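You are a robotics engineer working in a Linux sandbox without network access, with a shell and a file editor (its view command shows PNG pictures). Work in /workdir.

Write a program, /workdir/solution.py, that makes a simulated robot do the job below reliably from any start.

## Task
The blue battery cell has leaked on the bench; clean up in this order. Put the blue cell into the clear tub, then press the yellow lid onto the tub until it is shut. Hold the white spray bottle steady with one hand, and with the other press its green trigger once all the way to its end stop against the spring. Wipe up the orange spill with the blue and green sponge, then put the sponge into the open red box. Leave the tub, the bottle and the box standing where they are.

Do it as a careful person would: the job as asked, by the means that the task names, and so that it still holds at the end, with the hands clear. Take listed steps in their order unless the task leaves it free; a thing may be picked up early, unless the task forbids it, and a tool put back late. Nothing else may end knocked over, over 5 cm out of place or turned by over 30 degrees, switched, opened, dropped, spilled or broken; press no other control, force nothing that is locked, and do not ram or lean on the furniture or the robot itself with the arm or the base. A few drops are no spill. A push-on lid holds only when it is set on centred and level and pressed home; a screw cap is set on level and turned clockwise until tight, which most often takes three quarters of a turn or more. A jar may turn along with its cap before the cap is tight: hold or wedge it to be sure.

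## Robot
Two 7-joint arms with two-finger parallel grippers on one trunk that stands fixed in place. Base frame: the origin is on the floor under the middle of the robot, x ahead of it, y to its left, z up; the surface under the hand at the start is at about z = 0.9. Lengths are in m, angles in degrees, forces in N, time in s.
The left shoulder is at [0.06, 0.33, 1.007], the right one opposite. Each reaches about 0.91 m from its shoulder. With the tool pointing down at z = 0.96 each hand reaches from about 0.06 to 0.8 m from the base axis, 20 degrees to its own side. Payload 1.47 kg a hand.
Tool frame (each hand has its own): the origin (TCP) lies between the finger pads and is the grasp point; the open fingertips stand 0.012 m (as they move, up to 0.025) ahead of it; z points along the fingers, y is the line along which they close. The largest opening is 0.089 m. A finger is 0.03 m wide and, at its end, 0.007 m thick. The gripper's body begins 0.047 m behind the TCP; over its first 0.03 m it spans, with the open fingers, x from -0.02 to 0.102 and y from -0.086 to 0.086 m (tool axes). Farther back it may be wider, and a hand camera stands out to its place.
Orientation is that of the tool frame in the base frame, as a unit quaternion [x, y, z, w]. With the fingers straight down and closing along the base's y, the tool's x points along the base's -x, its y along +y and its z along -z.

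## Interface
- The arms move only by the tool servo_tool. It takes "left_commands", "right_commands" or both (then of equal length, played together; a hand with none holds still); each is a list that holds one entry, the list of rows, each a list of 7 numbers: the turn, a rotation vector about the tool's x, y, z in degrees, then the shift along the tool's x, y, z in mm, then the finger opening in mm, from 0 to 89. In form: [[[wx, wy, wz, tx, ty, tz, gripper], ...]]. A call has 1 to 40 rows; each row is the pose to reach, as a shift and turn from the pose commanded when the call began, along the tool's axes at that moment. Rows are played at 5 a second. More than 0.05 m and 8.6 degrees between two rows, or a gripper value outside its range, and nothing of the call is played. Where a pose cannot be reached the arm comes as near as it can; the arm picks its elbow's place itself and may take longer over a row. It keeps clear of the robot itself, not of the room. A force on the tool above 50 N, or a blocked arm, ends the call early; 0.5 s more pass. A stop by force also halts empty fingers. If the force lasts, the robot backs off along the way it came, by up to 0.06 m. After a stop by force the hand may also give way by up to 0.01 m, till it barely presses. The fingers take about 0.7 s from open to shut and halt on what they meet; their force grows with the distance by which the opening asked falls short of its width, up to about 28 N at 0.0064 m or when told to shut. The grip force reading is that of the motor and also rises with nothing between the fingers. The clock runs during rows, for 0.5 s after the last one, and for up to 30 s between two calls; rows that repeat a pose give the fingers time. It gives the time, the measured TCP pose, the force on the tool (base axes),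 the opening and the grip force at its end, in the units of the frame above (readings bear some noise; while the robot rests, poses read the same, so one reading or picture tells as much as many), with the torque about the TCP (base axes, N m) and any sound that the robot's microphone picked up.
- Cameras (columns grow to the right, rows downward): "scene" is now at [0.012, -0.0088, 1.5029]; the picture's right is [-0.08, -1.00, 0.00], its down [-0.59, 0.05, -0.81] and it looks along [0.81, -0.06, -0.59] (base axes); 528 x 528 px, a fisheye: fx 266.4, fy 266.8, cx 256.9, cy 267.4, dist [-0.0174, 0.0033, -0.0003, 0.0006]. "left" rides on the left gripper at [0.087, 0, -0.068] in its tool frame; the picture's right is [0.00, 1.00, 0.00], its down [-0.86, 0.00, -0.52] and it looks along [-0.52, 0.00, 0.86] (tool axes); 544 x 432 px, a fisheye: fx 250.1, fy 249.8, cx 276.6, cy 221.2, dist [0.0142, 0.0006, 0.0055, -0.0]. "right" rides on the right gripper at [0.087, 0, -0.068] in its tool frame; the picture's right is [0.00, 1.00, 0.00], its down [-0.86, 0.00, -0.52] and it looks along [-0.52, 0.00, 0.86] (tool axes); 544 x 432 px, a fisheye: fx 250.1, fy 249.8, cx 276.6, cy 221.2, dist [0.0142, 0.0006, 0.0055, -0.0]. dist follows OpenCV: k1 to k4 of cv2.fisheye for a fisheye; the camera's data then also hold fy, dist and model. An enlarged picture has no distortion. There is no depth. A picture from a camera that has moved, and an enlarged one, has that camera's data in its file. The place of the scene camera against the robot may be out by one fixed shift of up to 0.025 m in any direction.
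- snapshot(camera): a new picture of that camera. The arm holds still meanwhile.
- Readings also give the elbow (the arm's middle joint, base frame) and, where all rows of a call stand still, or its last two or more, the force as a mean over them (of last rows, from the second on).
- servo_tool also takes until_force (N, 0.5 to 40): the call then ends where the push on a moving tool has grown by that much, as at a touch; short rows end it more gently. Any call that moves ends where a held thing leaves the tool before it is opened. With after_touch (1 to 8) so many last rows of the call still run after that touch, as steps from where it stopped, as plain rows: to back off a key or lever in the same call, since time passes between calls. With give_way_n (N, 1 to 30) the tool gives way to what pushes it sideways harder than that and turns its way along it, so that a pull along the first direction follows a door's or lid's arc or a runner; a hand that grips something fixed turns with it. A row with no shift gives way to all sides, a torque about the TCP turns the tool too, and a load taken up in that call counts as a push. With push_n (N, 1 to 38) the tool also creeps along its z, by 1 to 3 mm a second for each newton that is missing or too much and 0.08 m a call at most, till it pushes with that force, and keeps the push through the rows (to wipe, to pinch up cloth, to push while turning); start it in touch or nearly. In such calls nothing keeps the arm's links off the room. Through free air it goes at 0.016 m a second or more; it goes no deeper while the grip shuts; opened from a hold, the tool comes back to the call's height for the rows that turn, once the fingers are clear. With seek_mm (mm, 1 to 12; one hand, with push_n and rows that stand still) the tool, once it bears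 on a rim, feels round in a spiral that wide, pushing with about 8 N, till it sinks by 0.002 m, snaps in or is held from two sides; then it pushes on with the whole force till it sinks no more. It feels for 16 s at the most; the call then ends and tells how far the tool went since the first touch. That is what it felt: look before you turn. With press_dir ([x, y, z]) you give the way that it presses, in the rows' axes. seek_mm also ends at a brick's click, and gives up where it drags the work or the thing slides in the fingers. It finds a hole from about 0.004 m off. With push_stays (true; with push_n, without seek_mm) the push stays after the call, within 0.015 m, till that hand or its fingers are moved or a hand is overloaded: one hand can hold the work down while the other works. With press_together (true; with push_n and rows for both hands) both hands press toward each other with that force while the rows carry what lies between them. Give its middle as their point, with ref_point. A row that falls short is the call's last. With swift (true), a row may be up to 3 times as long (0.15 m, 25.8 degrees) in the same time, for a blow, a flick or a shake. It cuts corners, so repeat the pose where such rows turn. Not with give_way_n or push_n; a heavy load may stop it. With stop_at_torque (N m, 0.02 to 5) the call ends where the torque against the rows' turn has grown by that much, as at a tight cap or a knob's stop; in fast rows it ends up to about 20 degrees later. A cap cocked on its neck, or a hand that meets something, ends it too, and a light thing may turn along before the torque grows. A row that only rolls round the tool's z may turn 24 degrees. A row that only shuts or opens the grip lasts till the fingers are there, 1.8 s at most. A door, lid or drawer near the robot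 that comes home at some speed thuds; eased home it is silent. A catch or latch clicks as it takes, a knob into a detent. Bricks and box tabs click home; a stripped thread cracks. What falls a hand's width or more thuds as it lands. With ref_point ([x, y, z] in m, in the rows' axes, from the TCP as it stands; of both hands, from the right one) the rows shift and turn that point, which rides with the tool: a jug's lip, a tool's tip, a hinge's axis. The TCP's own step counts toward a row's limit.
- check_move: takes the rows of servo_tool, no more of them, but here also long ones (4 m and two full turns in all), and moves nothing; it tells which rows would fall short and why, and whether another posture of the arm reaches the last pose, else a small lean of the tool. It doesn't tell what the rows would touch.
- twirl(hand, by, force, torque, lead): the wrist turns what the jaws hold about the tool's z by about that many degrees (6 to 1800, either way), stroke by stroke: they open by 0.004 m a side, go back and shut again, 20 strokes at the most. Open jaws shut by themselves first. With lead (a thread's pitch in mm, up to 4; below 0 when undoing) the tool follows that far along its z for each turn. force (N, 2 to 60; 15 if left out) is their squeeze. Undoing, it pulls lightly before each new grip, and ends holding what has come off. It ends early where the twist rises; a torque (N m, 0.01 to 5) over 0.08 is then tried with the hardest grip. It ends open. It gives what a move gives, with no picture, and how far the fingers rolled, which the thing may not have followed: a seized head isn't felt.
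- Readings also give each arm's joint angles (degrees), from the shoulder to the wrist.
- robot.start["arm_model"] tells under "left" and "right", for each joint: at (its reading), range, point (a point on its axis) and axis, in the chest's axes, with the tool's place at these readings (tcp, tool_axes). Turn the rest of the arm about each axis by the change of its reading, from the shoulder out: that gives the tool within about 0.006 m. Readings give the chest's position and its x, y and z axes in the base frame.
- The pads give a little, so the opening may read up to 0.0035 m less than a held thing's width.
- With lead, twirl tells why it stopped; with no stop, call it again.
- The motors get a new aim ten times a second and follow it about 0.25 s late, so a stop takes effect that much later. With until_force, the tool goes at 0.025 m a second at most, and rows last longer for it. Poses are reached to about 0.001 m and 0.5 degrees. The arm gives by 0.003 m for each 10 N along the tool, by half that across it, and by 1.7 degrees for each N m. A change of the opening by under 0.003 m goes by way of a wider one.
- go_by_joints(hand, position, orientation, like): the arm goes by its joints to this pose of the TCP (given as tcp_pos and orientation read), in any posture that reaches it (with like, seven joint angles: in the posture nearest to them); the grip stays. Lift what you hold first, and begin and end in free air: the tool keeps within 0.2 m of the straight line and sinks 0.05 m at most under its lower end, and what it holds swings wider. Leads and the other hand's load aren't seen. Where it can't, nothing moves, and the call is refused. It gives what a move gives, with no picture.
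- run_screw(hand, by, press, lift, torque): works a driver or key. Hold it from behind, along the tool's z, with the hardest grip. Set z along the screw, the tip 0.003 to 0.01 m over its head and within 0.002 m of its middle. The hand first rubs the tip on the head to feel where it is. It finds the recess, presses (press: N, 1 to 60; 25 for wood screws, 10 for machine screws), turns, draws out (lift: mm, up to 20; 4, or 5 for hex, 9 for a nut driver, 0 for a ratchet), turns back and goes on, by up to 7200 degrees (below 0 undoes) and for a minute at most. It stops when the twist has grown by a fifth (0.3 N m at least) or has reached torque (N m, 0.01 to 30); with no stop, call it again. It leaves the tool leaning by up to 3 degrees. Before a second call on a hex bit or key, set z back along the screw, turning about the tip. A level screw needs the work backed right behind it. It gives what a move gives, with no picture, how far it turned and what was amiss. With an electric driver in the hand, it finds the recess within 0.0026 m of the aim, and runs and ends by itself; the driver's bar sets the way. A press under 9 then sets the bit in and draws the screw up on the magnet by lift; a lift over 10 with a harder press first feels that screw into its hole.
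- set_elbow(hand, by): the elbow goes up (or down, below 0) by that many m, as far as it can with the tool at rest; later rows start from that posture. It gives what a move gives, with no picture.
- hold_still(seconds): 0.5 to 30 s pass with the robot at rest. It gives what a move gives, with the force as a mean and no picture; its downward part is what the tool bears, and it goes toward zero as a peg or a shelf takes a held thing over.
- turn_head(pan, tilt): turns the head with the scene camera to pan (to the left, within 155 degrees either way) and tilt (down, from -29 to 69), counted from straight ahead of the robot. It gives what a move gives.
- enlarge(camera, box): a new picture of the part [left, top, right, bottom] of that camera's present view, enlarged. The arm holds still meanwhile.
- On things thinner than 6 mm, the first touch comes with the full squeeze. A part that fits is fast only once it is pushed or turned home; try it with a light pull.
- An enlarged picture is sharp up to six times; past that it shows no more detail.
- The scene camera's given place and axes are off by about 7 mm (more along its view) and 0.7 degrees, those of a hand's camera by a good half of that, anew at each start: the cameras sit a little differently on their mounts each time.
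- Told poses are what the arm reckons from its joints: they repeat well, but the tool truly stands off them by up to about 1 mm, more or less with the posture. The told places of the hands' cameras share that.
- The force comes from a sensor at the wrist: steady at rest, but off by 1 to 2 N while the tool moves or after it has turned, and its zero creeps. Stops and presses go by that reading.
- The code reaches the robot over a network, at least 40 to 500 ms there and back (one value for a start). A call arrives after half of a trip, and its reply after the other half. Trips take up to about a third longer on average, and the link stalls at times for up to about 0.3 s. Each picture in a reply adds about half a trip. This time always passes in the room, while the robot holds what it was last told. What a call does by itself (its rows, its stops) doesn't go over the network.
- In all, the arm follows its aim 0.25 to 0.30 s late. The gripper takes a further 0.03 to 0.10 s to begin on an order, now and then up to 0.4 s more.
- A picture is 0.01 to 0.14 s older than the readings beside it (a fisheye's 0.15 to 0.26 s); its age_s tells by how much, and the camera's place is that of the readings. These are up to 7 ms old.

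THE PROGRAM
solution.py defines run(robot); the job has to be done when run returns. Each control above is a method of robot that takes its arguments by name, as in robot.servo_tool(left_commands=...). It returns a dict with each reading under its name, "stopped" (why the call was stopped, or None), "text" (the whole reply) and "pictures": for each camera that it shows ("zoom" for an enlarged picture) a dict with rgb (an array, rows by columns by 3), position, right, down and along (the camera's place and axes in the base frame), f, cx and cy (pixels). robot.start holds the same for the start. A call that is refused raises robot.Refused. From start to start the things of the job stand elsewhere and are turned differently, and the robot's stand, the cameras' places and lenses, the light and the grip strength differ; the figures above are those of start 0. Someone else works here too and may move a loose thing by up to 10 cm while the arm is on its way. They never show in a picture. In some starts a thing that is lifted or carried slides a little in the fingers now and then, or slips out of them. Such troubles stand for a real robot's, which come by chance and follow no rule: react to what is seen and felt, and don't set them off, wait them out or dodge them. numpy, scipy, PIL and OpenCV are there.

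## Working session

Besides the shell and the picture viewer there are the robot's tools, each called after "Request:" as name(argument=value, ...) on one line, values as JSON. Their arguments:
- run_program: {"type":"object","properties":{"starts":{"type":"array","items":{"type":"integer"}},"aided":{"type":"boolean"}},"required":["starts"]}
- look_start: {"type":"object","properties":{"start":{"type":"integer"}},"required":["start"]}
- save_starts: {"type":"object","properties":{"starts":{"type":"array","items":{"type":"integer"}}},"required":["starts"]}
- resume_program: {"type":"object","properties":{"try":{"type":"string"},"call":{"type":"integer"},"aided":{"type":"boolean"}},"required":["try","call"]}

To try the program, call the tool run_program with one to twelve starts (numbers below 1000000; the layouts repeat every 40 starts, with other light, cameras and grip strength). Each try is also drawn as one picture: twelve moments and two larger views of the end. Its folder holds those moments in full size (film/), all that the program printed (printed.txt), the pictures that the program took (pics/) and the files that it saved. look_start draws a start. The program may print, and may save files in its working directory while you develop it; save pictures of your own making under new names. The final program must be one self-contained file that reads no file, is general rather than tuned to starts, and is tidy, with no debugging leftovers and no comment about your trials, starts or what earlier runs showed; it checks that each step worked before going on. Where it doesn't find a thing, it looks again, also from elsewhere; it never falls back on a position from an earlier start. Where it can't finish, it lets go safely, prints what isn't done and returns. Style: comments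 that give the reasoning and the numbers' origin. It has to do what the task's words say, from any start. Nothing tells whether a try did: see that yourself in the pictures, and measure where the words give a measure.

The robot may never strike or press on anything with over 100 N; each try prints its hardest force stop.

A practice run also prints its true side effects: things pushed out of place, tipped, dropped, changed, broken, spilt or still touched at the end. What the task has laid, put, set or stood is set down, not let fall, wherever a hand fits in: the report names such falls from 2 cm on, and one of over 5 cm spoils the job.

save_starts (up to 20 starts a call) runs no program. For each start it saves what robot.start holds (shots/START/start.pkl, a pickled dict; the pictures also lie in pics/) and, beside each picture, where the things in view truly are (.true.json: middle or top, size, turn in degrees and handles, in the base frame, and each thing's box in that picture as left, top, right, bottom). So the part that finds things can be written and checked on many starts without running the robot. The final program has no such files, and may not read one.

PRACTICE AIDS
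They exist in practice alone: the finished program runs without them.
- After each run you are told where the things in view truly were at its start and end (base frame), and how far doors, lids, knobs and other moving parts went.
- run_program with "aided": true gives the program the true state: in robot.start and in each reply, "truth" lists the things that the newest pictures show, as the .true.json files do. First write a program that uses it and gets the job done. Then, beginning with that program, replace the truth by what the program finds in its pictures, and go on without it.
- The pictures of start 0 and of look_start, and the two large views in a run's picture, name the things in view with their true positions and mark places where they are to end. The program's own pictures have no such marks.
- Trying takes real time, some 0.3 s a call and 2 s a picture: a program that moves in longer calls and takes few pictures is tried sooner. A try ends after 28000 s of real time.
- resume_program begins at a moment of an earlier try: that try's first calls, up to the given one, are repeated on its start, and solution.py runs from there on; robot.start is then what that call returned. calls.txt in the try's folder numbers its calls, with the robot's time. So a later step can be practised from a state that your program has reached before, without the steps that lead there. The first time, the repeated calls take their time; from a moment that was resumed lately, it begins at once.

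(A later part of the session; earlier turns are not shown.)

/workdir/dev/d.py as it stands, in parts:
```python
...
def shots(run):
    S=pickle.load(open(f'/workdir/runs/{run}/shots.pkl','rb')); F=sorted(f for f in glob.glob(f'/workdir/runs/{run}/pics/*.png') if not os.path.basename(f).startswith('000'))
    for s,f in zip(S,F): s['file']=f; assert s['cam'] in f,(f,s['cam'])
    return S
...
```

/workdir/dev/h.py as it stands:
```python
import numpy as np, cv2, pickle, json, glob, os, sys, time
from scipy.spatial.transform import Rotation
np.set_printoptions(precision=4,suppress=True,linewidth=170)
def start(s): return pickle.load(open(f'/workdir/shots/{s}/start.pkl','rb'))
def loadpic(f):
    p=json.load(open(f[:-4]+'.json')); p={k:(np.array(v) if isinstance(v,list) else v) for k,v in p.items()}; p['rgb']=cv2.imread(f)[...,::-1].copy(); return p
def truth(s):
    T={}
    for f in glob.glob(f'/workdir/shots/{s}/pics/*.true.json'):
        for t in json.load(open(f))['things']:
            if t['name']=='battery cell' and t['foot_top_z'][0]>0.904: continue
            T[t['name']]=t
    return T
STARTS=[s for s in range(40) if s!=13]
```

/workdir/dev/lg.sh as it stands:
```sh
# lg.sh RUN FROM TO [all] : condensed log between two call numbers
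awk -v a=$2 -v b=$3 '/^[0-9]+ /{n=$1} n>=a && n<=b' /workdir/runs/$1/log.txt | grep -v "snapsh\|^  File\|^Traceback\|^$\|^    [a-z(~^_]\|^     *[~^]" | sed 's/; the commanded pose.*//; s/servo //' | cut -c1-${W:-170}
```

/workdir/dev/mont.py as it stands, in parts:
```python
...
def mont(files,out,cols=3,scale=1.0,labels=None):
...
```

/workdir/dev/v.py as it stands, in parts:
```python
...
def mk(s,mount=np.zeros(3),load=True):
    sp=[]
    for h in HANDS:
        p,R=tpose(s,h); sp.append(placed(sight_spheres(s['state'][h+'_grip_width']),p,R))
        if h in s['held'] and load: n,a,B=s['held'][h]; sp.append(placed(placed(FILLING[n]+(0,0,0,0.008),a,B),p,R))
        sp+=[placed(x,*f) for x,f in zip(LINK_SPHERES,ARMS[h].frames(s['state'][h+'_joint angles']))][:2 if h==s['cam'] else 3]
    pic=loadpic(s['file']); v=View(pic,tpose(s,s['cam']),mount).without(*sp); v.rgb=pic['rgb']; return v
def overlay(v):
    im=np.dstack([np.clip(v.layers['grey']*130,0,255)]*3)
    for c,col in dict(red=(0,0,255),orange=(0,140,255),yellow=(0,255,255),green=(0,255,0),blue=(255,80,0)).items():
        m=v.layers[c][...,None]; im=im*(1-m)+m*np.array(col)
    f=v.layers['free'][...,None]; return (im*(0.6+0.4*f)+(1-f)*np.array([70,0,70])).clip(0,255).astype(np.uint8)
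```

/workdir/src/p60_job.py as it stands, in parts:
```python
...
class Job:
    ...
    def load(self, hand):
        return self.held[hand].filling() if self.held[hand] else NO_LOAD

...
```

```bash
cd /workdir; cat runs/018_start21/printed.txt | head -30; sh dev/lg.sh 018_start21 75 250 | cut -c1-150
```

```text
While trying to shut the tub: the left hand finds no way to centre the lid
While trying to shut the tub: the lid is not where it was
While trying to spray once: stopped in row 6 (left hand): the arm was blocked (upper arm on something outside); the commanded pose is now the measured one
While trying to spray once: stopped (left hand): the arm was blocked (upper arm on something outside); the commanded pose is now the measured one
While trying to spray once: stopped in row 35 (left hand): the arm was blocked; the commanded pose is now the measured one
While trying to spray once: stopped in row 37 (left hand): the arm was blocked; the commanded pose is now the measured one
All done.
75 r 134.3 [0.8203, -0.4319, 0.9824] F [-0.1, 0.0, -0.3] w 0.0179 27.9  
      moved battery cell [0.825, -0.431, 1.03] -> [0.825, -0.43, 0.959] tilt 0 yaw 38.0 
76 r 137.3 [0.8207, -0.4316, 0.9602] F [0.4, -0.1, 0.5] w 0.0179 28.0  stopped in row 10 (right hand): the force on the tool changed by as much as was
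      moved battery cell [0.825, -0.43, 0.959] -> [0.826, -0.43, 0.937] tilt 0 yaw 38.0 
77 r 138.3 [0.821, -0.4314, 0.9622] F [0.2, 0.0, 2.5] w 0.0276 0.0  
   note cell [ 0.8273 -0.4301  0.9367] -60 up [-0. -0.  1.] err [ 2. -0.  1.] -60
78 r 140.2 [0.8213, -0.4305, 1.054] F [0.1, 0.0, -0.1] w 0.0281 0.2  
   note cell [ 0.8271 -0.4297  0.9367] -60 up [-0. -0.  1.] err [2. 0. 1.] -60
   spot cell 17 True q 0.55
== shut_the_tub cpu 31
81 r 143.8 [0.7557, -0.4328, 1.1078] F [0.2, 0.3, -0.8] w 0.0281 0.0  
82 go_by r 145.0 [0.7563, -0.433, 1.1075] F [0.1, 0.1, -0.8] w 0.0281 0.0 3.0 
   note tub [ 0.817  -0.4329  0.9   ] 0 up [0. 0. 1.] err [3. 0. 0.] 0
   find tub [18] 0.02 True q 0.64
85 r 149.1 [0.7706, -0.2493, 1.0259] F [0.1, 0.6, -0.7] w 0.0281 0.1  
   spot lid 19 False q 0.14
88 r 154.7 [0.7736, -0.2905, 1.0221] F [-0.3, 1.7, 1.1] w 0.0281 0.2  
   spot lid 20 False q 0.39
   find lid [19, 20] 0.125 False q 0.25
91 r 162.8 [0.735, -0.2821, 0.9878] F [0.0, 0.0, -0.1] w 0.0281 0.0  
92 go_by r 163.9 [0.7355, -0.2823, 0.9881] F [-0.1, 0.2, -0.3] w 0.0281 0.2 0.0 
93 r 167.4 [0.7214, -0.2602, 1.0241] F [-0.1, -1.9, 0.6] w 0.0281 0.0  
94 go_by r 168.5 [0.7224, -0.2608, 1.0241] F [-0.1, -2.1, 0.9] w 0.0281 0.2 1.0 
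95 r 170.0 [0.7183, -0.2511, 1.041] F [-0.2, -2.9, 1.3] w 0.0281 0.1  
96 go_by r 170.9 [0.718, -0.2506, 1.0415] F [0.0, -2.6, 1.4] w 0.0281 0.2 2.0 
97 r 172.9 [0.7182, -0.2516, 0.9813] F [-0.1, -2.6, 1.3] w 0.0281 0.0  
   note lid [ 0.8322 -0.2492  0.9   ] 0 up [0. 0. 1.] err [2. 1. 0.] 0
   spot lid 21 True q 0.96
100 r 176.2 [0.7183, -0.252, 0.9813] F [-0.1, -2.7, 1.6] w 0.0 22.3  
101 r 178.3 [0.7939, -0.2741, 0.9743] F [-0.1, -1.0, 0.4] w 0.0 22.3  
102 go_by r 179.3 [0.7939, -0.2731, 0.9747] F [0.0, -0.9, 0.3] w 0.0 22.6 1.0 
103 r 181.2 [0.8486, -0.2566, 0.9887] F [-0.1, 0.1, 0.1] w 0.0 22.4  
104 go_by r 182.3 [0.8488, -0.2559, 0.9879] F [0.1, 0.3, 0.0] w 0.0 22.1 2.0 
   note lid [ 0.8313 -0.2504  0.9   ] 0 up [0. 0. 1.] err [ 1. -0.  0.] 0
   spot lid 22 True q 0.96
107 r 184.7 [0.8477, -0.2572, 0.988] F [-0.1, 0.2, 0.1] w 0.0 22.3  
108 r 186.9 [0.8473, -0.2574, 0.9531] F [0.2, 0.0, 0.2] w 0.0 22.5  
109 r 189.2 [0.8481, -0.2572, 0.9383] F [-0.1, -0.1, 0.5] w 0.0 22.1  stopped in row 8 (right hand): the force on the tool changed by as much as was a
110 r 190.7 [0.8484, -0.257, 0.9379] F [0.4, 0.6, 8.6] w 0.0 21.9  
111 r 194.5 [0.6714, -0.1967, 0.9379] F [3.5, -0.9, 9.8] w 0.0 22.2  
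      moved tub lid [0.831, -0.25, 0.905] -> [0.665, -0.191, 0.905] tilt 0 yaw 89.0 
112 r 195.6 [0.6675, -0.1966, 0.9801] F [0.0, -0.2, -0.2] w 0.0 22.1  
      moved tub lid [0.665, -0.191, 0.905] -> [0.663, -0.191, 0.905] tilt 0 yaw 90.0 
   note lid [ 0.6522 -0.1892  0.9   ] 0 up [0. 0. 1.] err [-11.   2.   0.] 0
113 r 197.9 [0.5929, -0.1861, 1.018] F [0.2, 0.1, -0.8] w 0.0 22.3  
   spot lid 23 False q 0.11
116 r 203.2 [0.6008, -0.2671, 0.9967] F [-0.2, 2.0, -0.2] w 0.0 22.7  
117 go_by r 204.1 [0.6018, -0.2677, 1.0034] F [-0.1, 1.9, -0.5] w 0.0 22.5 3.0 
   note lid [ 0.665  -0.1912  0.9   ] 0 up [0. 0. 1.] err [ 2. -0.  0.] 0
   spot lid 24 True q 0.93
120 r 207.1 [0.6016, -0.2678, 1.0037] F [-0.2, 2.1, -0.3] w 0.0 22.5  
121 r 210.1 [0.6643, -0.2034, 1.0543] F [0.0, 0.4, -0.5] w 0.0 22.7  
122 go_by r 211.2 [0.6653, -0.2037, 1.0536] F [0.3, 0.4, -0.9] w 0.0 21.8 3.0 
123 r 212.3 [0.6884, -0.2032, 0.9865] F [-0.1, -0.2, -0.6] w 0.0 22.4  
   note lid [ 0.6629 -0.192   0.9   ] 0 up [0. 0. 1.] err [-0. -1.  0.] 0
   spot lid 25 True q 0.89
126 r 214.7 [0.6863, -0.2043, 0.9878] F [-0.1, 0.1, -0.7] w 0.0 21.9  
127 r 216.9 [0.6867, -0.2041, 0.9517] F [0.0, -0.1, 0.1] w 0.0 22.7  
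128 r 219.2 [0.6862, -0.2043, 0.9377] F [0.1, -0.1, 0.8] w 0.0 22.0  stopped in row 8 (right hand): the force on the tool changed by as much as was as
129 r 220.7 [0.6872, -0.2039, 0.9373] F [-2.4, -1.6, 9.7] w 0.0 21.6  
130 r 225.0 [0.5119, -0.0836, 0.9374] F [2.3, -1.5, 10.4] w 0.0 22.2  
      moved tub lid [0.664, -0.19, 0.905] -> [0.505, -0.077, 0.905] tilt 0 yaw 88.0 
131 r 226.1 [0.5087, -0.0835, 0.9813] F [0.1, -0.1, 0.3] w 0.0 22.1  
   note lid [ 0.485  -0.0712  0.9   ] 0 up [0. 0. 1.] err [-19.   6.   0.] 0
132 r 228.8 [0.4286, -0.0692, 1.0202] F [0.2, -0.1, 0.0] w 0.0 22.2  
   spot lid 26 False q 0.18
135 r 233.8 [0.4922, -0.1402, 1.014] F [0.1, 1.9, -0.6] w 0.0 22.1  
   spot lid 27 False q 0.68
   note lid [ 0.5052 -0.0775  0.9   ] 0 up [0. 0. 1.] err [ 1. -1.  0.] 0
   find lid [26, 27] 0.125 True q 0.57
138 r 239.2 [0.449, -0.077, 1.0211] F [0.2, -0.2, 0.0] w 0.0 22.5  
   note lid [ 0.5045 -0.0775  0.9   ] 0 up [0. 0. 1.] err [ 1. -0.  0.] 0
   spot lid 28 True q 0.56
141 l 242.4 [0.1599, 0.5, 1.3202] F [1.4, 0.4, 1.3] w 0.0699 0.1  
142 r 245.5 [0.4657, -0.2396, 1.1476] F [0.0, -0.3, -0.2] w 0.0 21.8  
143 go_by r 246.7 [0.4659, -0.2412, 1.1535] F [0.3, -0.7, -0.1] w 0.0 22.8 3.0 
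144 r 249.8 [0.3606, -0.4027, 1.26] F [0.0, -0.8, 0.8] w 0.0 22.3  
145 go_by r 251.0 [0.3618, -0.4025, 1.2606] F [0.2, -0.7, 0.4] w 0.0 23.0 3.0 
146 r 253.7 [0.1975, -0.4906, 1.3146] F [-0.2, -1.3, 2.0] w 0.0 22.4  
147 go_by r 254.8 [0.1982, -0.49, 1.3138] F [-0.1, -1.0, 2.3] w 0.0 21.9 1.0 
148 r 255.9 [0.1607, -0.5002, 1.3206] F [-0.5, -1.2, 2.8] w 0.0 22.3  
149 l 263.3 [0.5699, -0.0621, 0.9913] F [0.3, -0.3, -0.5] w 0.0699 0.0  
   note lid [ 0.5026 -0.0772  0.9   ] 0 up [0. 0. 1.] err [-1. -0.  0.] 0
   spot lid 29 True q 0.97
152 l 266.1 [0.5678, -0.0612, 0.9423] F [0.2, 0.1, 0.2] w 0.0699 0.1  
153 l 267.5 [0.5678, -0.0615, 0.9214] F [-0.1, 0.2, 0.1] w 0.0699 0.0  
154 l 274.6 [0.2155, -0.1475, 0.9217] F [-0.3, -0.1, -0.2] w 0.0699 0.0  
      moved tub lid [0.504, -0.077, 0.905] -> [0.163, -0.16, 0.905] tilt 0 yaw 91.0 
155 l 276.1 [0.2268, -0.1443, 0.9914] F [-0.2, 0.1, 0.0] w 0.0699 0.1  
   note lid [ 0.1634 -0.1604  0.9   ] 0 up [0. 0. 1.] err [ 0. -0.  0.] 0
156 l 282.7 [0.16, 0.4996, 1.32] F [1.7, 0.7, 1.3] w 0.0699 0.1  
157 go_by l 284.0 [0.16, 0.5002, 1.3201] F [1.1, 0.7, 1.3] w 0.0699 0.1 1.0 
158 r 287.5 [0.2217, -0.1568, 1.0284] F [-1.0, -2.6, 6.5] w 0.0 22.6  
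159 go_by r 288.6 [0.2221, -0.1579, 1.0261] F [-1.1, -2.4, 6.1] w 0.0 22.2 1.0 
   note lid [ 0.1609 -0.1599  0.9   ] 0 up [0. 0. 1.] err [-2.  0.  0.] 0
   spot lid 30 True q 0.98
162 r 291.5 [0.2221, -0.1578, 1.0262] F [-1.0, -2.4, 5.9] w 0.0299 0.2  
163 r 301.7 [-0.0345, -0.4748, 1.2397] F [-1.7, -7.8, 10.4] w 0.0299 0.1  
164 go_by r 302.8 [-0.034, -0.4749, 1.2397] F [-1.5, -7.5, 10.1] w 0.0299 0.1 3.0 
165 r 304.5 [-0.0399, -0.2936, 1.2322] F [-1.8, -6.9, 8.9] w 0.0299 0.2  
166 go_by r 305.6 [-0.0398, -0.2931, 1.2321] F [-1.5, -6.6, 9.4] w 0.0299 0.1 0.0 
167 r 308.9 [0.0569, -0.1428, 0.9058] F [-0.8, -6.5, 6.2] w 0.0299 0.1  
168 go_by r 310.2 [0.0564, -0.1423, 0.9059] F [-0.5, -6.4, 6.8] w 0.0299 0.1 7.0 
169 r 311.1 [0.0565, -0.1425, 0.9059] F [-0.6, -6.5, 6.6] w 0.0299 0.0  
170 r 313.4 [0.0968, -0.1489, 0.9048] F [0.0, 0.0, 0.1] w 0.0299 0.2  
171 r 314.6 [0.0966, -0.1488, 0.905] F [0.0, 0.1, 0.9] w 0.0096 27.6  
172 r 316.3 [0.1169, -0.1527, 0.9647] F [0.0, 0.1, -0.1] w 0.0096 27.9  
      moved tub lid [0.163, -0.16, 0.905] -> [0.183, -0.164, 0.963] tilt 2 yaw 91.0 
173 r 320.4 [0.117, -0.1524, 1.1051] F [0.0, 0.2, -0.1] w 0.0096 28.0  
      moved tub lid [0.183, -0.164, 0.963] -> [0.183, -0.163, 1.103] tilt 2 yaw 91.0 
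174 r 322.5 [0.1899, -0.243, 1.1177] F [-0.4, 0.7, -0.2] w 0.0096 27.2  
      moved tub lid [0.183, -0.163, 1.103] -> [0.244, -0.266, 1.085] tilt 33 yaw 68.0 
175 r 325.8 [0.2359, -0.3437, 1.1141] F [0.3, 3.6, -2.9] w 0.0096 28.1  
      moved tub lid [0.244, -0.266, 1.085] -> [0.255, -0.402, 1.087] tilt 31 yaw 20.0 
176 go_by r 326.9 [0.2348, -0.3435, 1.1135] F [0.2, 3.3, -3.1] w 0.0096 28.2 2.0 
      moved tub lid [0.255, -0.402, 1.087] -> [0.253, -0.402, 1.086] tilt 31 yaw 19.0 
177 r 328.4 [0.3268, -0.2936, 1.1263] F [0.1, 2.8, -2.9] w 0.0096 28.3  
      moved tub lid [0.253, -0.402, 1.086] -> [0.35, -0.349, 1.096] tilt 38 yaw 20.0 
178 go_by r 329.6 [0.3269, -0.2927, 1.1251] F [0.1, 2.9, -3.6] w 0.0096 28.0 3.0 
179 r 333.9 [0.7777, -0.3986, 1.0414] F [-0.2, 1.8, -1.0] w 0.0096 27.8  
      moved tub lid [0.35, -0.348, 1.095] -> [0.828, -0.441, 1.027] tilt 12 yaw 60.0 
180 go_by r 335.2 [0.7778, -0.3993, 1.0426] F [0.1, 1.7, -1.3] w 0.0096 28.2 0.0 
      moved tub lid [0.828, -0.441, 1.027] -> [0.827, -0.442, 1.028] tilt 12 yaw 60.0 
   note tub [ 0.813  -0.4349  0.9   ] 0 up [0. 0. 1.] err [-1. -2.  0.] 0
   find tub [31] 0.02 True q 0.39
183 r 337.6 [0.7733, -0.4023, 1.0417] F [-0.2, 1.6, -1.1] w 0.0096 27.5  
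      moved tub lid [0.827, -0.442, 1.028] -> [0.823, -0.445, 1.027] tilt 12 yaw 60.0 
184 r 339.4 [0.7733, -0.4016, 1.0166] F [0.0, 0.0, 0.2] w 0.0096 28.0  
      moved tub lid [0.823, -0.445, 1.027] -> [0.823, -0.444, 1.002] tilt 13 yaw 60.0 
185 r 341.7 [0.774, -0.4015, 1.0025] F [0.1, -0.2, 0.8] w 0.0096 28.2  stopped in row 8 (right hand): the force on the tool changed by as much as was 
      moved tub lid [0.823, -0.444, 1.002] -> [0.824, -0.444, 0.988] tilt 12 yaw 60.0 
186 r 342.6 [0.7736, -0.4027, 1.0033] F [-0.1, -0.1, -0.3] w 0.0096 28.1  
      moved tub lid [0.824, -0.444, 0.988] -> [0.823, -0.445, 0.989] tilt 13 yaw 60.0 
187 r 344.9 [0.7592, -0.3901, 1.0078] F [0.2, 0.0, -0.5] w 0.0096 28.6  
      moved battery cell [0.825, -0.43, 0.936] -> [0.818, -0.428, 0.936] tilt 0 yaw 42.0 
      moved sample tub [0.814, -0.433, 0.941] -> [0.808, -0.432, 0.941] tilt 0 yaw 57.0 
      moved tub lid [0.823, -0.445, 0.989] -> [0.809, -0.433, 0.993] tilt 13 yaw 60.0 
188 r 346.1 [0.7591, -0.3902, 1.0077] F [-0.1, 0.1, -0.3] w 0.0135 0.1  
      moved tub lid [0.809, -0.433, 0.993] -> [0.809, -0.433, 0.991] tilt 12 yaw 60.0 
   note lid [ 0.8077 -0.431   0.9894] -40 up [-0.2 -0.   1. ] err [-1.  2. 16.] -40
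189 r 347.4 [0.7304, -0.3665, 1.0154] F [-0.1, -0.1, -0.3] w 0.0135 0.1  
      moved tub lid [0.809, -0.433, 0.991] -> [0.808, -0.431, 0.982] tilt 0 yaw 60.0 
190 r 348.2 [0.7302, -0.3666, 1.0439] F [-0.3, 0.1, -0.4] w 0.0135 0.1  
   note lid [ 0.813  -0.4349  0.9785] 0 up [0. 0. 1.] err [ 5. -4.  1.] 0
191 r 358.0 [0.7439, -0.452, 1.0693] F [0.7, 2.7, -5.9] w 0.0135 0.0  
192 r 361.8 [0.7523, -0.4348, 1.1043] F [0.2, 4.4, -6.1] w 0.0135 0.1  
193 go_by r 363.4 [0.7524, -0.434, 1.1048] F [0.3, 4.3, -6.2] w 0.0135 0.0 2.0 
   spot lid 32 False q 0.11
196 r 367.6 [0.763, -0.3572, 1.0817] F [0.6, 2.4, -6.0] w 0.0135 0.2  
   spot lid 33 False q 0.49
   find lid [32, 33] 0.125 False q 0.26
199 r 377.8 [0.7309, -0.4764, 1.0806] F [-0.1, 5.6, -4.5] w 0.0135 0.0  
   note lid [ 0.8095 -0.4336  0.9785] 0 up [0. 0. 1.] err [ 2. -3.  1.] 0
   spot lid 34 True q 0.69
202 r 380.3 [0.7309, -0.4764, 1.0808] F [-0.2, 5.5, -4.5] w 0.0 23.0  
203 r 384.5 [0.808, -0.4337, 1.0744] F [0.1, 3.5, -5.2] w 0.0 22.5  
   spot lid 35 False q 0.48
206 r 388.1 [0.7372, -0.4414, 1.0963] F [-0.2, 4.5, -5.2] w 0.0 22.2  
   spot lid 36 False q 0.09
209 r 393.1 [0.7515, -0.3611, 1.081] F [0.4, 2.5, -5.9] w 0.0 23.0  
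210 go_by r 394.4 [0.7509, -0.3607, 1.0822] F [0.2, 2.6, -5.7] w 0.0 22.6 1.0 
   note lid [ 0.8102 -0.4308  0.9785] 0 up [0. 0. 1.] err [2. 0. 1.] 0
   spot lid 37 True q 0.56
213 r 398.6 [0.809, -0.4298, 1.0747] F [0.2, 3.6, -4.7] w 0.0 22.6  
   note lid [ 0.8066 -0.433   0.9785] 0 up [0. 0. 1.] err [-1. -2.  1.] 0
   spot lid 38 True q 0.64
216 r 401.0 [0.8051, -0.4319, 1.0741] F [0.4, 3.7, -5.3] w 0.0 22.6  
217 r 403.5 [0.8047, -0.4327, 1.0332] F [-0.2, -0.2, 0.2] w 0.0 22.3  
218 r 406.1 [0.8056, -0.4328, 1.0161] F [-0.1, 0.0, 0.7] w 0.0 21.8  stopped in row 10 (right hand): the force on the tool changed by as much as was a
219 r 408.8 [0.8055, -0.433, 1.0152] F [-0.8, 0.1, 13.3] w 0.0 22.2  
220 r 410.2 [0.8048, -0.4322, 1.0258] F [0.0, -0.1, -0.1] w 0.0 22.5   heard: snap
221 r 411.3 [0.8049, -0.4325, 1.0298] F [0.0, 0.1, -0.1] w 0.0 22.7  
222 r 413.5 [0.8046, -0.4325, 1.0161] F [-0.4, 0.0, 0.7] w 0.0 22.3  stopped in row 8 (right hand): the force on the tool changed by as much as was as
223 r 414.8 [0.8047, -0.432, 1.0747] F [-0.1, -0.3, 0.3] w 0.0 22.6  
224 r 417.1 [0.7338, -0.4411, 1.057] F [0.1, 1.3, -0.1] w 0.0 23.2  
225 go_by r 418.5 [0.7344, -0.4409, 1.0567] F [-0.2, 1.3, 0.1] w 0.0 23.0 1.0 
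228 r 423.3 [0.7267, -0.3979, 1.0476] F [0.4, -0.7, -0.4] w 0.0 22.4  
   note lid [ 0.8091 -0.4319  0.9765] 0 up [0. 0. 1.] err [ 3. -1. -1.] 0
   find lid [39, 40] 0.125 True q 0.77
   find tub [39, 40] 0.05 False q 0.13
231 r 426.0 [0.7271, -0.3972, 1.0475] F [0.2, -0.4, -0.3] w 0.0 22.1  
232 r 429.6 [0.7456, -0.3943, 1.0434] F [-0.1, 0.8, 0.3] w 0.0 22.2  
233 go_by r 431.0 [0.7462, -0.3936, 1.0425] F [0.0, 0.8, 0.1] w 0.0 22.2 0.0 
234 r 433.6 [0.7455, -0.3946, 0.9931] F [0.0, 0.0, -0.1] w 0.0 23.0  
235 r 436.3 [0.7639, -0.4086, 0.9929] F [-0.4, 0.3, 0.0] w 0.0 22.4  
      moved battery cell [0.817, -0.428, 0.936] -> [0.832, -0.436, 0.936] tilt 0 yaw 46.0 
      moved sample tub [0.807, -0.431, 0.941] -> [0.822, -0.441, 0.941] tilt 0 yaw 61.0 
      moved tub lid [0.806, -0.431, 0.982] -> [0.821, -0.441, 0.982] tilt 0 yaw 64.0 
236 r 437.8 [0.7462, -0.3942, 1.0429] F [-0.1, 0.1, 0.2] w 0.0 22.7  
237 r 441.2 [0.7524, -0.4309, 1.1026] F [0.1, -0.2, -1.2] w 0.0 22.8  
238 go_by r 442.5 [0.7526, -0.4305, 1.1038] F [-0.2, 0.2, -0.7] w 0.0 22.5 1.0 
   spot lid 41 False q 0.24
241 r 447.5 [0.7578, -0.3548, 1.0788] F [0.5, -2.1, -1.1] w 0.0 22.4  
   note lid [ 0.824  -0.4407  0.9765] 0 up [0. 0. 1.] err [ 3.  0. -1.] 0
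   spot lid 42 True q 0.82
244 r 450.6 [0.7578, -0.3549, 1.0795] F [0.2, -2.0, -0.9] w 0.0 23.0  
245 r 454.6 [0.8225, -0.4405, 1.0742] F [-0.4, -0.3, -0.3] w 0.0 22.4  
   note lid [ 0.8219 -0.4417  0.9765] 0 up [0. 0. 1.] err [ 1. -1. -1.] 0
   spot lid 43 True q 0.83
248 r 456.9 [0.82, -0.442, 1.0749] F [-0.2, -0.5, 0.0] w 0.0 22.2  
249 r 459.4 [0.82, -0.4417, 1.0333] F [0.0, 0.0, -0.1] w 0.0 21.9  
250 r 462.1 [0.82, -0.4418, 1.0162] F [-0.3, 0.0, 0.8] w 0.0 22.2  stopped in row 10 (right hand): the force on the tool changed by as much as was ask
```

```bash
cd /workdir; sh dev/lg.sh 018_start21 250 420 | grep -v go_by | cut -c1-150; cat dev/mont.py; ls runs/018_start21/pics | head -8
```

```text
250 r 462.1 [0.82, -0.4418, 1.0162] F [-0.3, 0.0, 0.8] w 0.0 22.2  stopped in row 10 (right hand): the force on the tool changed by as much as was ask
251 r 464.8 [0.8205, -0.4421, 1.0154] F [-3.2, 0.2, 13.2] w 0.0 22.2  
252 r 466.1 [0.8205, -0.4421, 1.026] F [-0.3, 0.1, -0.3] w 0.0 22.8  
253 r 467.1 [0.8203, -0.4418, 1.0293] F [0.0, 0.0, -0.2] w 0.0 23.3  
254 r 469.5 [0.8202, -0.4418, 1.0161] F [-0.1, 0.0, 0.7] w 0.0 21.3  stopped in row 8 (right hand): the force on the tool changed by as much as was as
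255 r 470.5 [0.8201, -0.4413, 1.0746] F [0.3, 0.1, -0.3] w 0.0 22.4  
256 r 475.5 [0.7552, -0.4218, 1.0561] F [0.0, 0.3, 1.9] w 0.0 22.5  
259 r 479.3 [0.7499, -0.3838, 1.0402] F [-0.3, -1.1, 2.3] w 0.0 23.1  
   find lid [44, 45] 0.125 False q 0.16
   find tub [44, 45] 0.05 False q 0.23
262 r 489.8 [0.2472, -0.4587, 1.3364] F [0.4, -0.6, 0.4] w 0.0 22.5  
263 r 491.7 [0.1609, -0.501, 1.3203] F [0.4, -0.8, 1.9] w 0.0 22.7  
265 l 494.1 [0.1599, 0.4999, 1.32] F [1.1, 0.3, 0.8] w 0.0 21.9  
<run_path>.Trouble: the left hand finds no way to centre the lid
267 l 497.8 [0.2369, 0.4433, 1.326] F [0.2, 0.2, 0.2] w 0.0 22.0  
269 l 500.9 [0.2807, 0.3511, 1.3298] F [-0.6, -0.4, -0.7] w 0.0 22.3  
271 l 503.2 [0.2855, 0.317, 1.3321] F [-0.4, -0.2, -1.0] w 0.0 21.9  
275 l 506.9 [0.2854, 0.3862, 1.3318] F [-0.6, -0.3, -1.1] w 0.0 22.1  
278 l 509.7 [0.3453, 0.3519, 1.332] F [-0.7, -0.3, -1.3] w 0.0 22.3  
281 r 514.1 [0.2866, -0.2825, 1.3319] F [-0.4, -2.9, 5.4] w 0.0 22.0  
285 r 518.2 [0.2857, -0.2133, 1.332] F [-0.7, -2.6, 5.3] w 0.0 22.6  
288 r 520.9 [0.3447, -0.2482, 1.3324] F [-0.6, -2.6, 5.4] w 0.0 23.0  
291 r 529.7 [0.6077, -0.4308, 1.278] F [0.3, 0.4, -0.3] w 0.0 22.6  
294 r 532.4 [0.6079, -0.3629, 1.2779] F [0.2, -0.6, -0.4] w 0.0 22.6  
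297 r 535.9 [0.6667, -0.3977, 1.2791] F [0.1, -0.1, -0.1] w 0.0 22.8  
300 l 544.5 [0.7013, 0.0981, 1.2965] F [3.4, 1.0, 3.7] w 0.0 22.2  
302 l 547.7 [0.7449, 0.1129, 1.2701] F [4.0, 1.3, 3.0] w 0.0 22.6  
305 l 550.4 [0.7445, 0.1813, 1.2704] F [4.1, 1.1, 3.1] w 0.0 21.9  
308 l 553.3 [0.8045, 0.1472, 1.2688] F [3.9, 0.8, 2.5] w 0.0 21.9  
   note lid [ 0.8247 -0.4406  0.9765] 0 up [0. 0. 1.] err [ 3.  0. -1.] 0
   find lid [46, 55, 49, 52] 1.0 True q 0.89
311 l 561.8 [0.1607, 0.5002, 1.3209] F [1.6, 0.0, 0.6] w 0.0 22.2  
313 r 566.0 [0.7655, -0.438, 1.1028] F [0.5, 0.4, -0.5] w 0.0 22.1  
   spot lid 58 False q 0.24
317 r 571.6 [0.7258, -0.4957, 1.0578] F [-0.1, 1.7, 0.8] w 0.0 22.8  
   spot lid 59 False q 0.16
   find lid [58, 59] 0.125 False q 0.21
320 r 575.8 [0.7345, -0.4868, 1.0409] F [0.1, 0.8, -0.4] w 0.0 22.8  
321 r 579.5 [0.7745, -0.3629, 1.0796] F [0.7, -1.4, -0.6] w 0.0 22.8  
   spot lid 60 False q 0.40
   find lid [59, 60] 0.125 False q 0.28
324 r 586.5 [0.7547, -0.4348, 1.0965] F [0.0, -2.9, 2.6] w 0.0 23.2  
   spot lid 61 False q 0.54
   find lid [60, 61] 0.125 False q 0.47
<run_path>.Trouble: the lid is not where it was
328 r 593.6 [0.357, -0.3851, 1.3434] F [0.5, -1.9, 2.0] w 0.0 23.2  
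330 r 597.3 [0.2114, -0.4618, 1.3374] F [0.0, -1.3, 1.7] w 0.0 22.3  
332 r 599.6 [0.1603, -0.5, 1.3198] F [0.3, -0.7, 1.8] w 0.0 22.8  
334 r 603.4 [0.3016, -0.414, 1.3327] F [-1.0, -2.9, 5.2] w 0.0 22.6  
338 r 607.1 [0.3008, -0.3447, 1.3314] F [-0.5, -3.1, 5.2] w 0.0 22.7  
341 r 609.9 [0.3608, -0.3785, 1.3317] F [-0.5, -2.5, 5.5] w 0.0 23.0  
344 l 613.7 [0.2945, 0.3706, 1.3283] F [0.1, -0.2, -0.3] w 0.0 22.0  
346 l 617.1 [0.3012, 0.186, 1.3324] F [-0.7, -1.0, -1.3] w 0.0 21.8  
350 l 621.3 [0.3002, 0.2563, 1.3311] F [-0.6, -0.6, -1.4] w 0.0 22.1  
353 l 624.1 [0.3598, 0.2211, 1.3312] F [-0.1, -1.2, -0.9] w 0.0 22.5  
356 r 633.2 [0.6575, -0.5645, 1.2705] F [0.2, -0.6, 0.2] w 0.0 23.0  
359 r 635.9 [0.657, -0.4964, 1.2703] F [-0.1, -0.8, 0.1] w 0.0 22.2  
362 r 639.6 [0.7165, -0.5296, 1.2715] F [0.1, -0.3, 0.2] w 0.0 22.3  
365 l 648.4 [0.6503, 0.029, 1.2698] F [3.2, 1.1, 2.8] w 0.0 22.3  
369 l 652.5 [0.6515, 0.0975, 1.2715] F [3.9, 1.5, 3.2] w 0.0 22.1  
372 l 655.3 [0.7109, 0.0629, 1.272] F [3.8, 1.1, 2.8] w 0.0 21.5  
   note lid [ 0.8248 -0.4409  0.9765] 0 up [0. 0. 1.] err [ 3.  0. -1.] 0
   find lid [62, 68, 65, 71] 1.0 True q 0.92
375 l 662.4 [0.2928, 0.4639, 1.3357] F [1.1, 0.2, 1.2] w 0.0 21.8  
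377 l 665.5 [0.1595, 0.5002, 1.3207] F [1.1, 0.3, 0.3] w 0.0 22.1  
378 r 667.8 [0.763, -0.4378, 1.1008] F [0.5, 0.5, -1.0] w 0.0 22.5  
   spot lid 74 False q 0.25
381 r 674.7 [0.7414, -0.4811, 1.0791] F [-0.1, 1.7, 0.9] w 0.0 22.7  
   spot lid 75 False q 0.41
   find lid [74, 75] 0.125 False q 0.31
385 r 680.0 [0.7091, -0.4268, 0.9996] F [0.2, 0.7, -0.2] w 0.0 22.9  
387 r 683.5 [0.7118, -0.3993, 1.0017] F [0.3, -2.0, -0.4] w 0.0 22.9  
389 r 686.1 [0.7233, -0.368, 1.0346] F [0.2, -3.1, 0.1] w 0.0 22.7  
   note lid [ 0.8257 -0.4427  0.9765] 0 up [0. 0. 1.] err [ 4. -2. -1.] 0
   spot lid 76 True q 0.98
393 r 689.4 [0.7234, -0.3665, 1.0357] F [0.3, -2.5, 0.4] w 0.0 22.7  
394 r 690.6 [0.7236, -0.3669, 1.096] F [0.5, -2.8, 0.2] w 0.0 22.8  
395 r 692.5 [0.7531, -0.4045, 1.0435] F [0.4, -0.4, -0.6] w 0.0 22.8  
397 r 696.0 [0.8066, -0.4342, 1.0549] F [0.4, 0.1, 0.0] w 0.0 23.1  
399 r 698.5 [0.8244, -0.4428, 1.0754] F [0.1, -0.2, 0.0] w 0.0 22.2  
   spot lid 77 False q 0.45
402 r 702.0 [0.7455, -0.4073, 1.0856] F [0.4, -0.4, -0.3] w 0.0 23.2  
   note lid [ 0.824  -0.441   0.9765] 0 up [0. 0. 1.] err [ 2.  0. -1.] 0
   spot lid 78 True q 0.96
405 r 705.5 [0.8223, -0.4411, 1.075] F [0.2, -0.2, -0.2] w 0.0 23.4  
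   note lid [ 0.8202 -0.4424  0.9765] 0 up [0. 0. 1.] err [-2. -1. -1.] 0
   spot lid 79 True q 0.62
409 r 708.8 [0.8195, -0.4427, 1.0739] F [0.2, 0.1, -0.1] w 0.0 23.0  
410 r 711.5 [0.8188, -0.4421, 1.0327] F [0.0, -0.2, 0.0] w 0.0 22.4  
411 r 714.1 [0.8187, -0.4423, 1.0161] F [-0.1, 0.2, 0.7] w 0.0 21.9  stopped in row 10 (right hand): the force on the tool changed by as much as was a
412 r 716.8 [0.8197, -0.4426, 1.0154] F [-2.6, 0.5, 14.6] w 0.0 21.6  
413 r 718.1 [0.8188, -0.443, 1.0261] F [0.0, -0.4, -0.1] w 0.0 22.6  
      moved tub lid [0.823, -0.441, 0.982] -> [0.821, -0.441, 0.982] tilt 0 yaw 64.0 
414 r 719.2 [0.8185, -0.4423, 1.0298] F [0.0, 0.0, 0.0] w 0.0 22.8  
415 r 721.5 [0.8187, -0.4427, 1.0159] F [-0.3, 0.0, 0.6] w 0.0 22.0  stopped in row 8 (right hand): the force on the tool changed by as much as was as
416 r 722.6 [0.8187, -0.4415, 1.0738] F [0.1, 0.4, -0.2] w 0.0 22.9  
== spray cpu 61
417 r 725.4 [0.6466, -0.5073, 1.1495] F [-0.1, 0.4, 0.0] w 0.0 22.9  
419 r 730.6 [0.1596, -0.5015, 1.3197] F [-0.1, -1.3, 2.3] w 0.0 23.0  
import sys,cv2,numpy as np
def mont(files,out,cols=3,scale=1.0,labels=None):
    ims=[cv2.imread(f) if isinstance(f,str) else f for f in files]
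    ims=[cv2.resize(i,None,fx=scale,fy=scale,interpolation=cv2.INTER_AREA if scale<1 else cv2.INTER_CUBIC) for i in ims]
    h=max(i.shape[0] for i in ims);w=max(i.shape[1] for i in ims)
    rows=(len(ims)+cols-1)//cols
    M=np.zeros((rows*h,cols*w,3),np.uint8)
    for k,i in enumerate(ims):
        r,c=divmod(k,cols);M[r*h:r*h+i.shape[0],c*w:c*w+i.shape[1]]=i
        l=labels[k] if labels else (files[k][-28:] if isinstance(files[k],str) else str(k))
        cv2.putText(M,l,(c*w+3,r*h+14),0,0.45,(0,0,0),3);cv2.putText(M,l,(c*w+3,r*h+14),0,0.45,(0,255,255),1)
    cv2.imwrite(out,M)
if __name__=='__main__':
    mont(sys.argv[4:],sys.argv[1],int(sys.argv[2]),float(sys.argv[3]))
000_left.json
000_left.png
000_right.json
000_right.png
000_scene.json
000_scene.png
005_right.json
005_right.png
```

```bash
cd /workdir; cat dev/d.py dev/v.py; python3 - <<'E'
import sys; sys.path.insert(0,'dev')
import pickle,glob
from mont import mont
S=pickle.load(open('runs/018_start21/shots.pkl','rb'))
fs=[]
for i in (19,20,21,23,26,32,35,36,41,58,59,77):
    s=S[i]; f=glob.glob(f"runs/018_start21/pics/{s['n']:03d}_{s['cam']}.png"); fs+=f
print(fs)
mont(fs,'/tmp/m.png',4,0.75)
E
```

```text
# dataset of logged pictures with truth
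from h import *
def shots(run):
    S=pickle.load(open(f'/workdir/runs/{run}/shots.pkl','rb')); F=sorted(f for f in glob.glob(f'/workdir/runs/{run}/pics/*.png') if not os.path.basename(f).startswith('000'))
    for s,f in zip(S,F): s['file']=f; assert s['cam'] in f,(f,s['cam'])
    return S
RUNS=[os.path.basename(d) for d in sorted(glob.glob('/workdir/runs/01[02]_start*'))]
if __name__=='__main__':
    for i,s in enumerate(shots(sys.argv[1])): print(i,os.path.basename(s['file']),s['step'],s['by'][-3:],{h:v[0] for h,v in s['held'].items()})
from d import *
for f in sorted(glob.glob('/workdir/src/p*.py')):
    if 'p9' not in f: exec(compile(open(f).read(),f,'exec'))
exec(open('/workdir/dev/fix.py').read())
from mont import mont
_st=start(1); ARMS={h:Arm(_st['arm_model'][h],np.array(_st['chest position'])) for h in HANDS}
def tpose(s,h): return np.array(s['state'][h+'_tcp_pos']),Rotation.from_quat(s['state'][h+'_orientation']).as_matrix()
def mk(s,mount=np.zeros(3),load=True):
    sp=[]
    for h in HANDS:
        p,R=tpose(s,h); sp.append(placed(sight_spheres(s['state'][h+'_grip_width']),p,R))
        if h in s['held'] and load: n,a,B=s['held'][h]; sp.append(placed(placed(FILLING[n]+(0,0,0,0.008),a,B),p,R))
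        sp+=[placed(x,*f) for x,f in zip(LINK_SPHERES,ARMS[h].frames(s['state'][h+'_joint angles']))][:2 if h==s['cam'] else 3]
    pic=loadpic(s['file']); v=View(pic,tpose(s,s['cam']),mount).without(*sp); v.rgb=pic['rgb']; return v
def overlay(v):
    im=np.dstack([np.clip(v.layers['grey']*130,0,255)]*3)
    for c,col in dict(red=(0,0,255),orange=(0,140,255),yellow=(0,255,255),green=(0,255,0),blue=(255,80,0)).items():
        m=v.layers[c][...,None]; im=im*(1-m)+m*np.array(col)
    f=v.layers['free'][...,None]; return (im*(0.6+0.4*f)+(1-f)*np.array([70,0,70])).clip(0,255).astype(np.uint8)
['runs/018_start21/pics/240_right.png']
```

View /tmp/m.png

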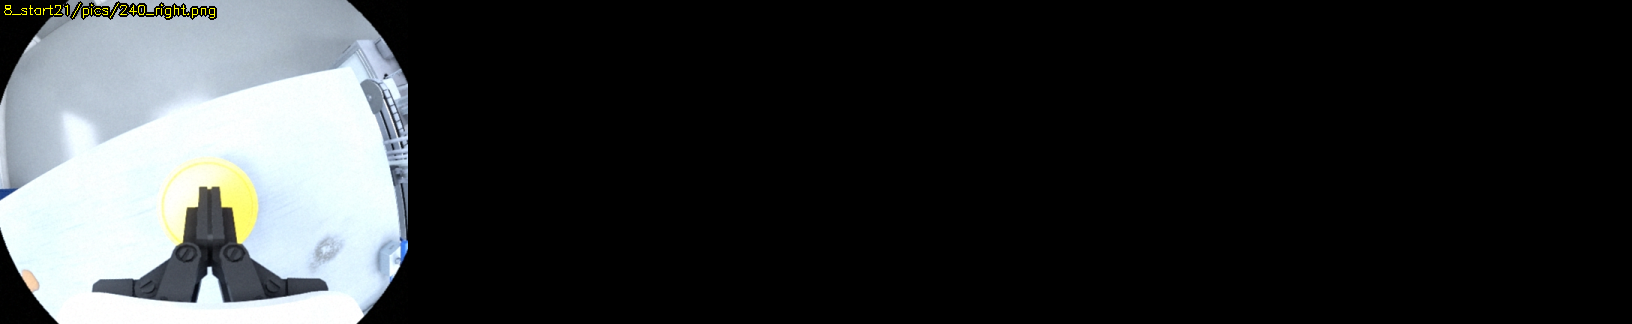

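```bash
cd /workdir/dev; export OMP_NUM_THREADS=1 OPENBLAS_NUM_THREADS=1; python3 - <<'E'
from v import *
S=shots('018_start21')
ims=[]
for i in (19,20,23,26,32,36,58,59):
    v=mk(S[i]); ims+= [v.rgb[...,::-1].copy(), overlay(v)]
mont(ims,'/tmp/m.png',4,0.75)
E
```

```text
(no output)
```

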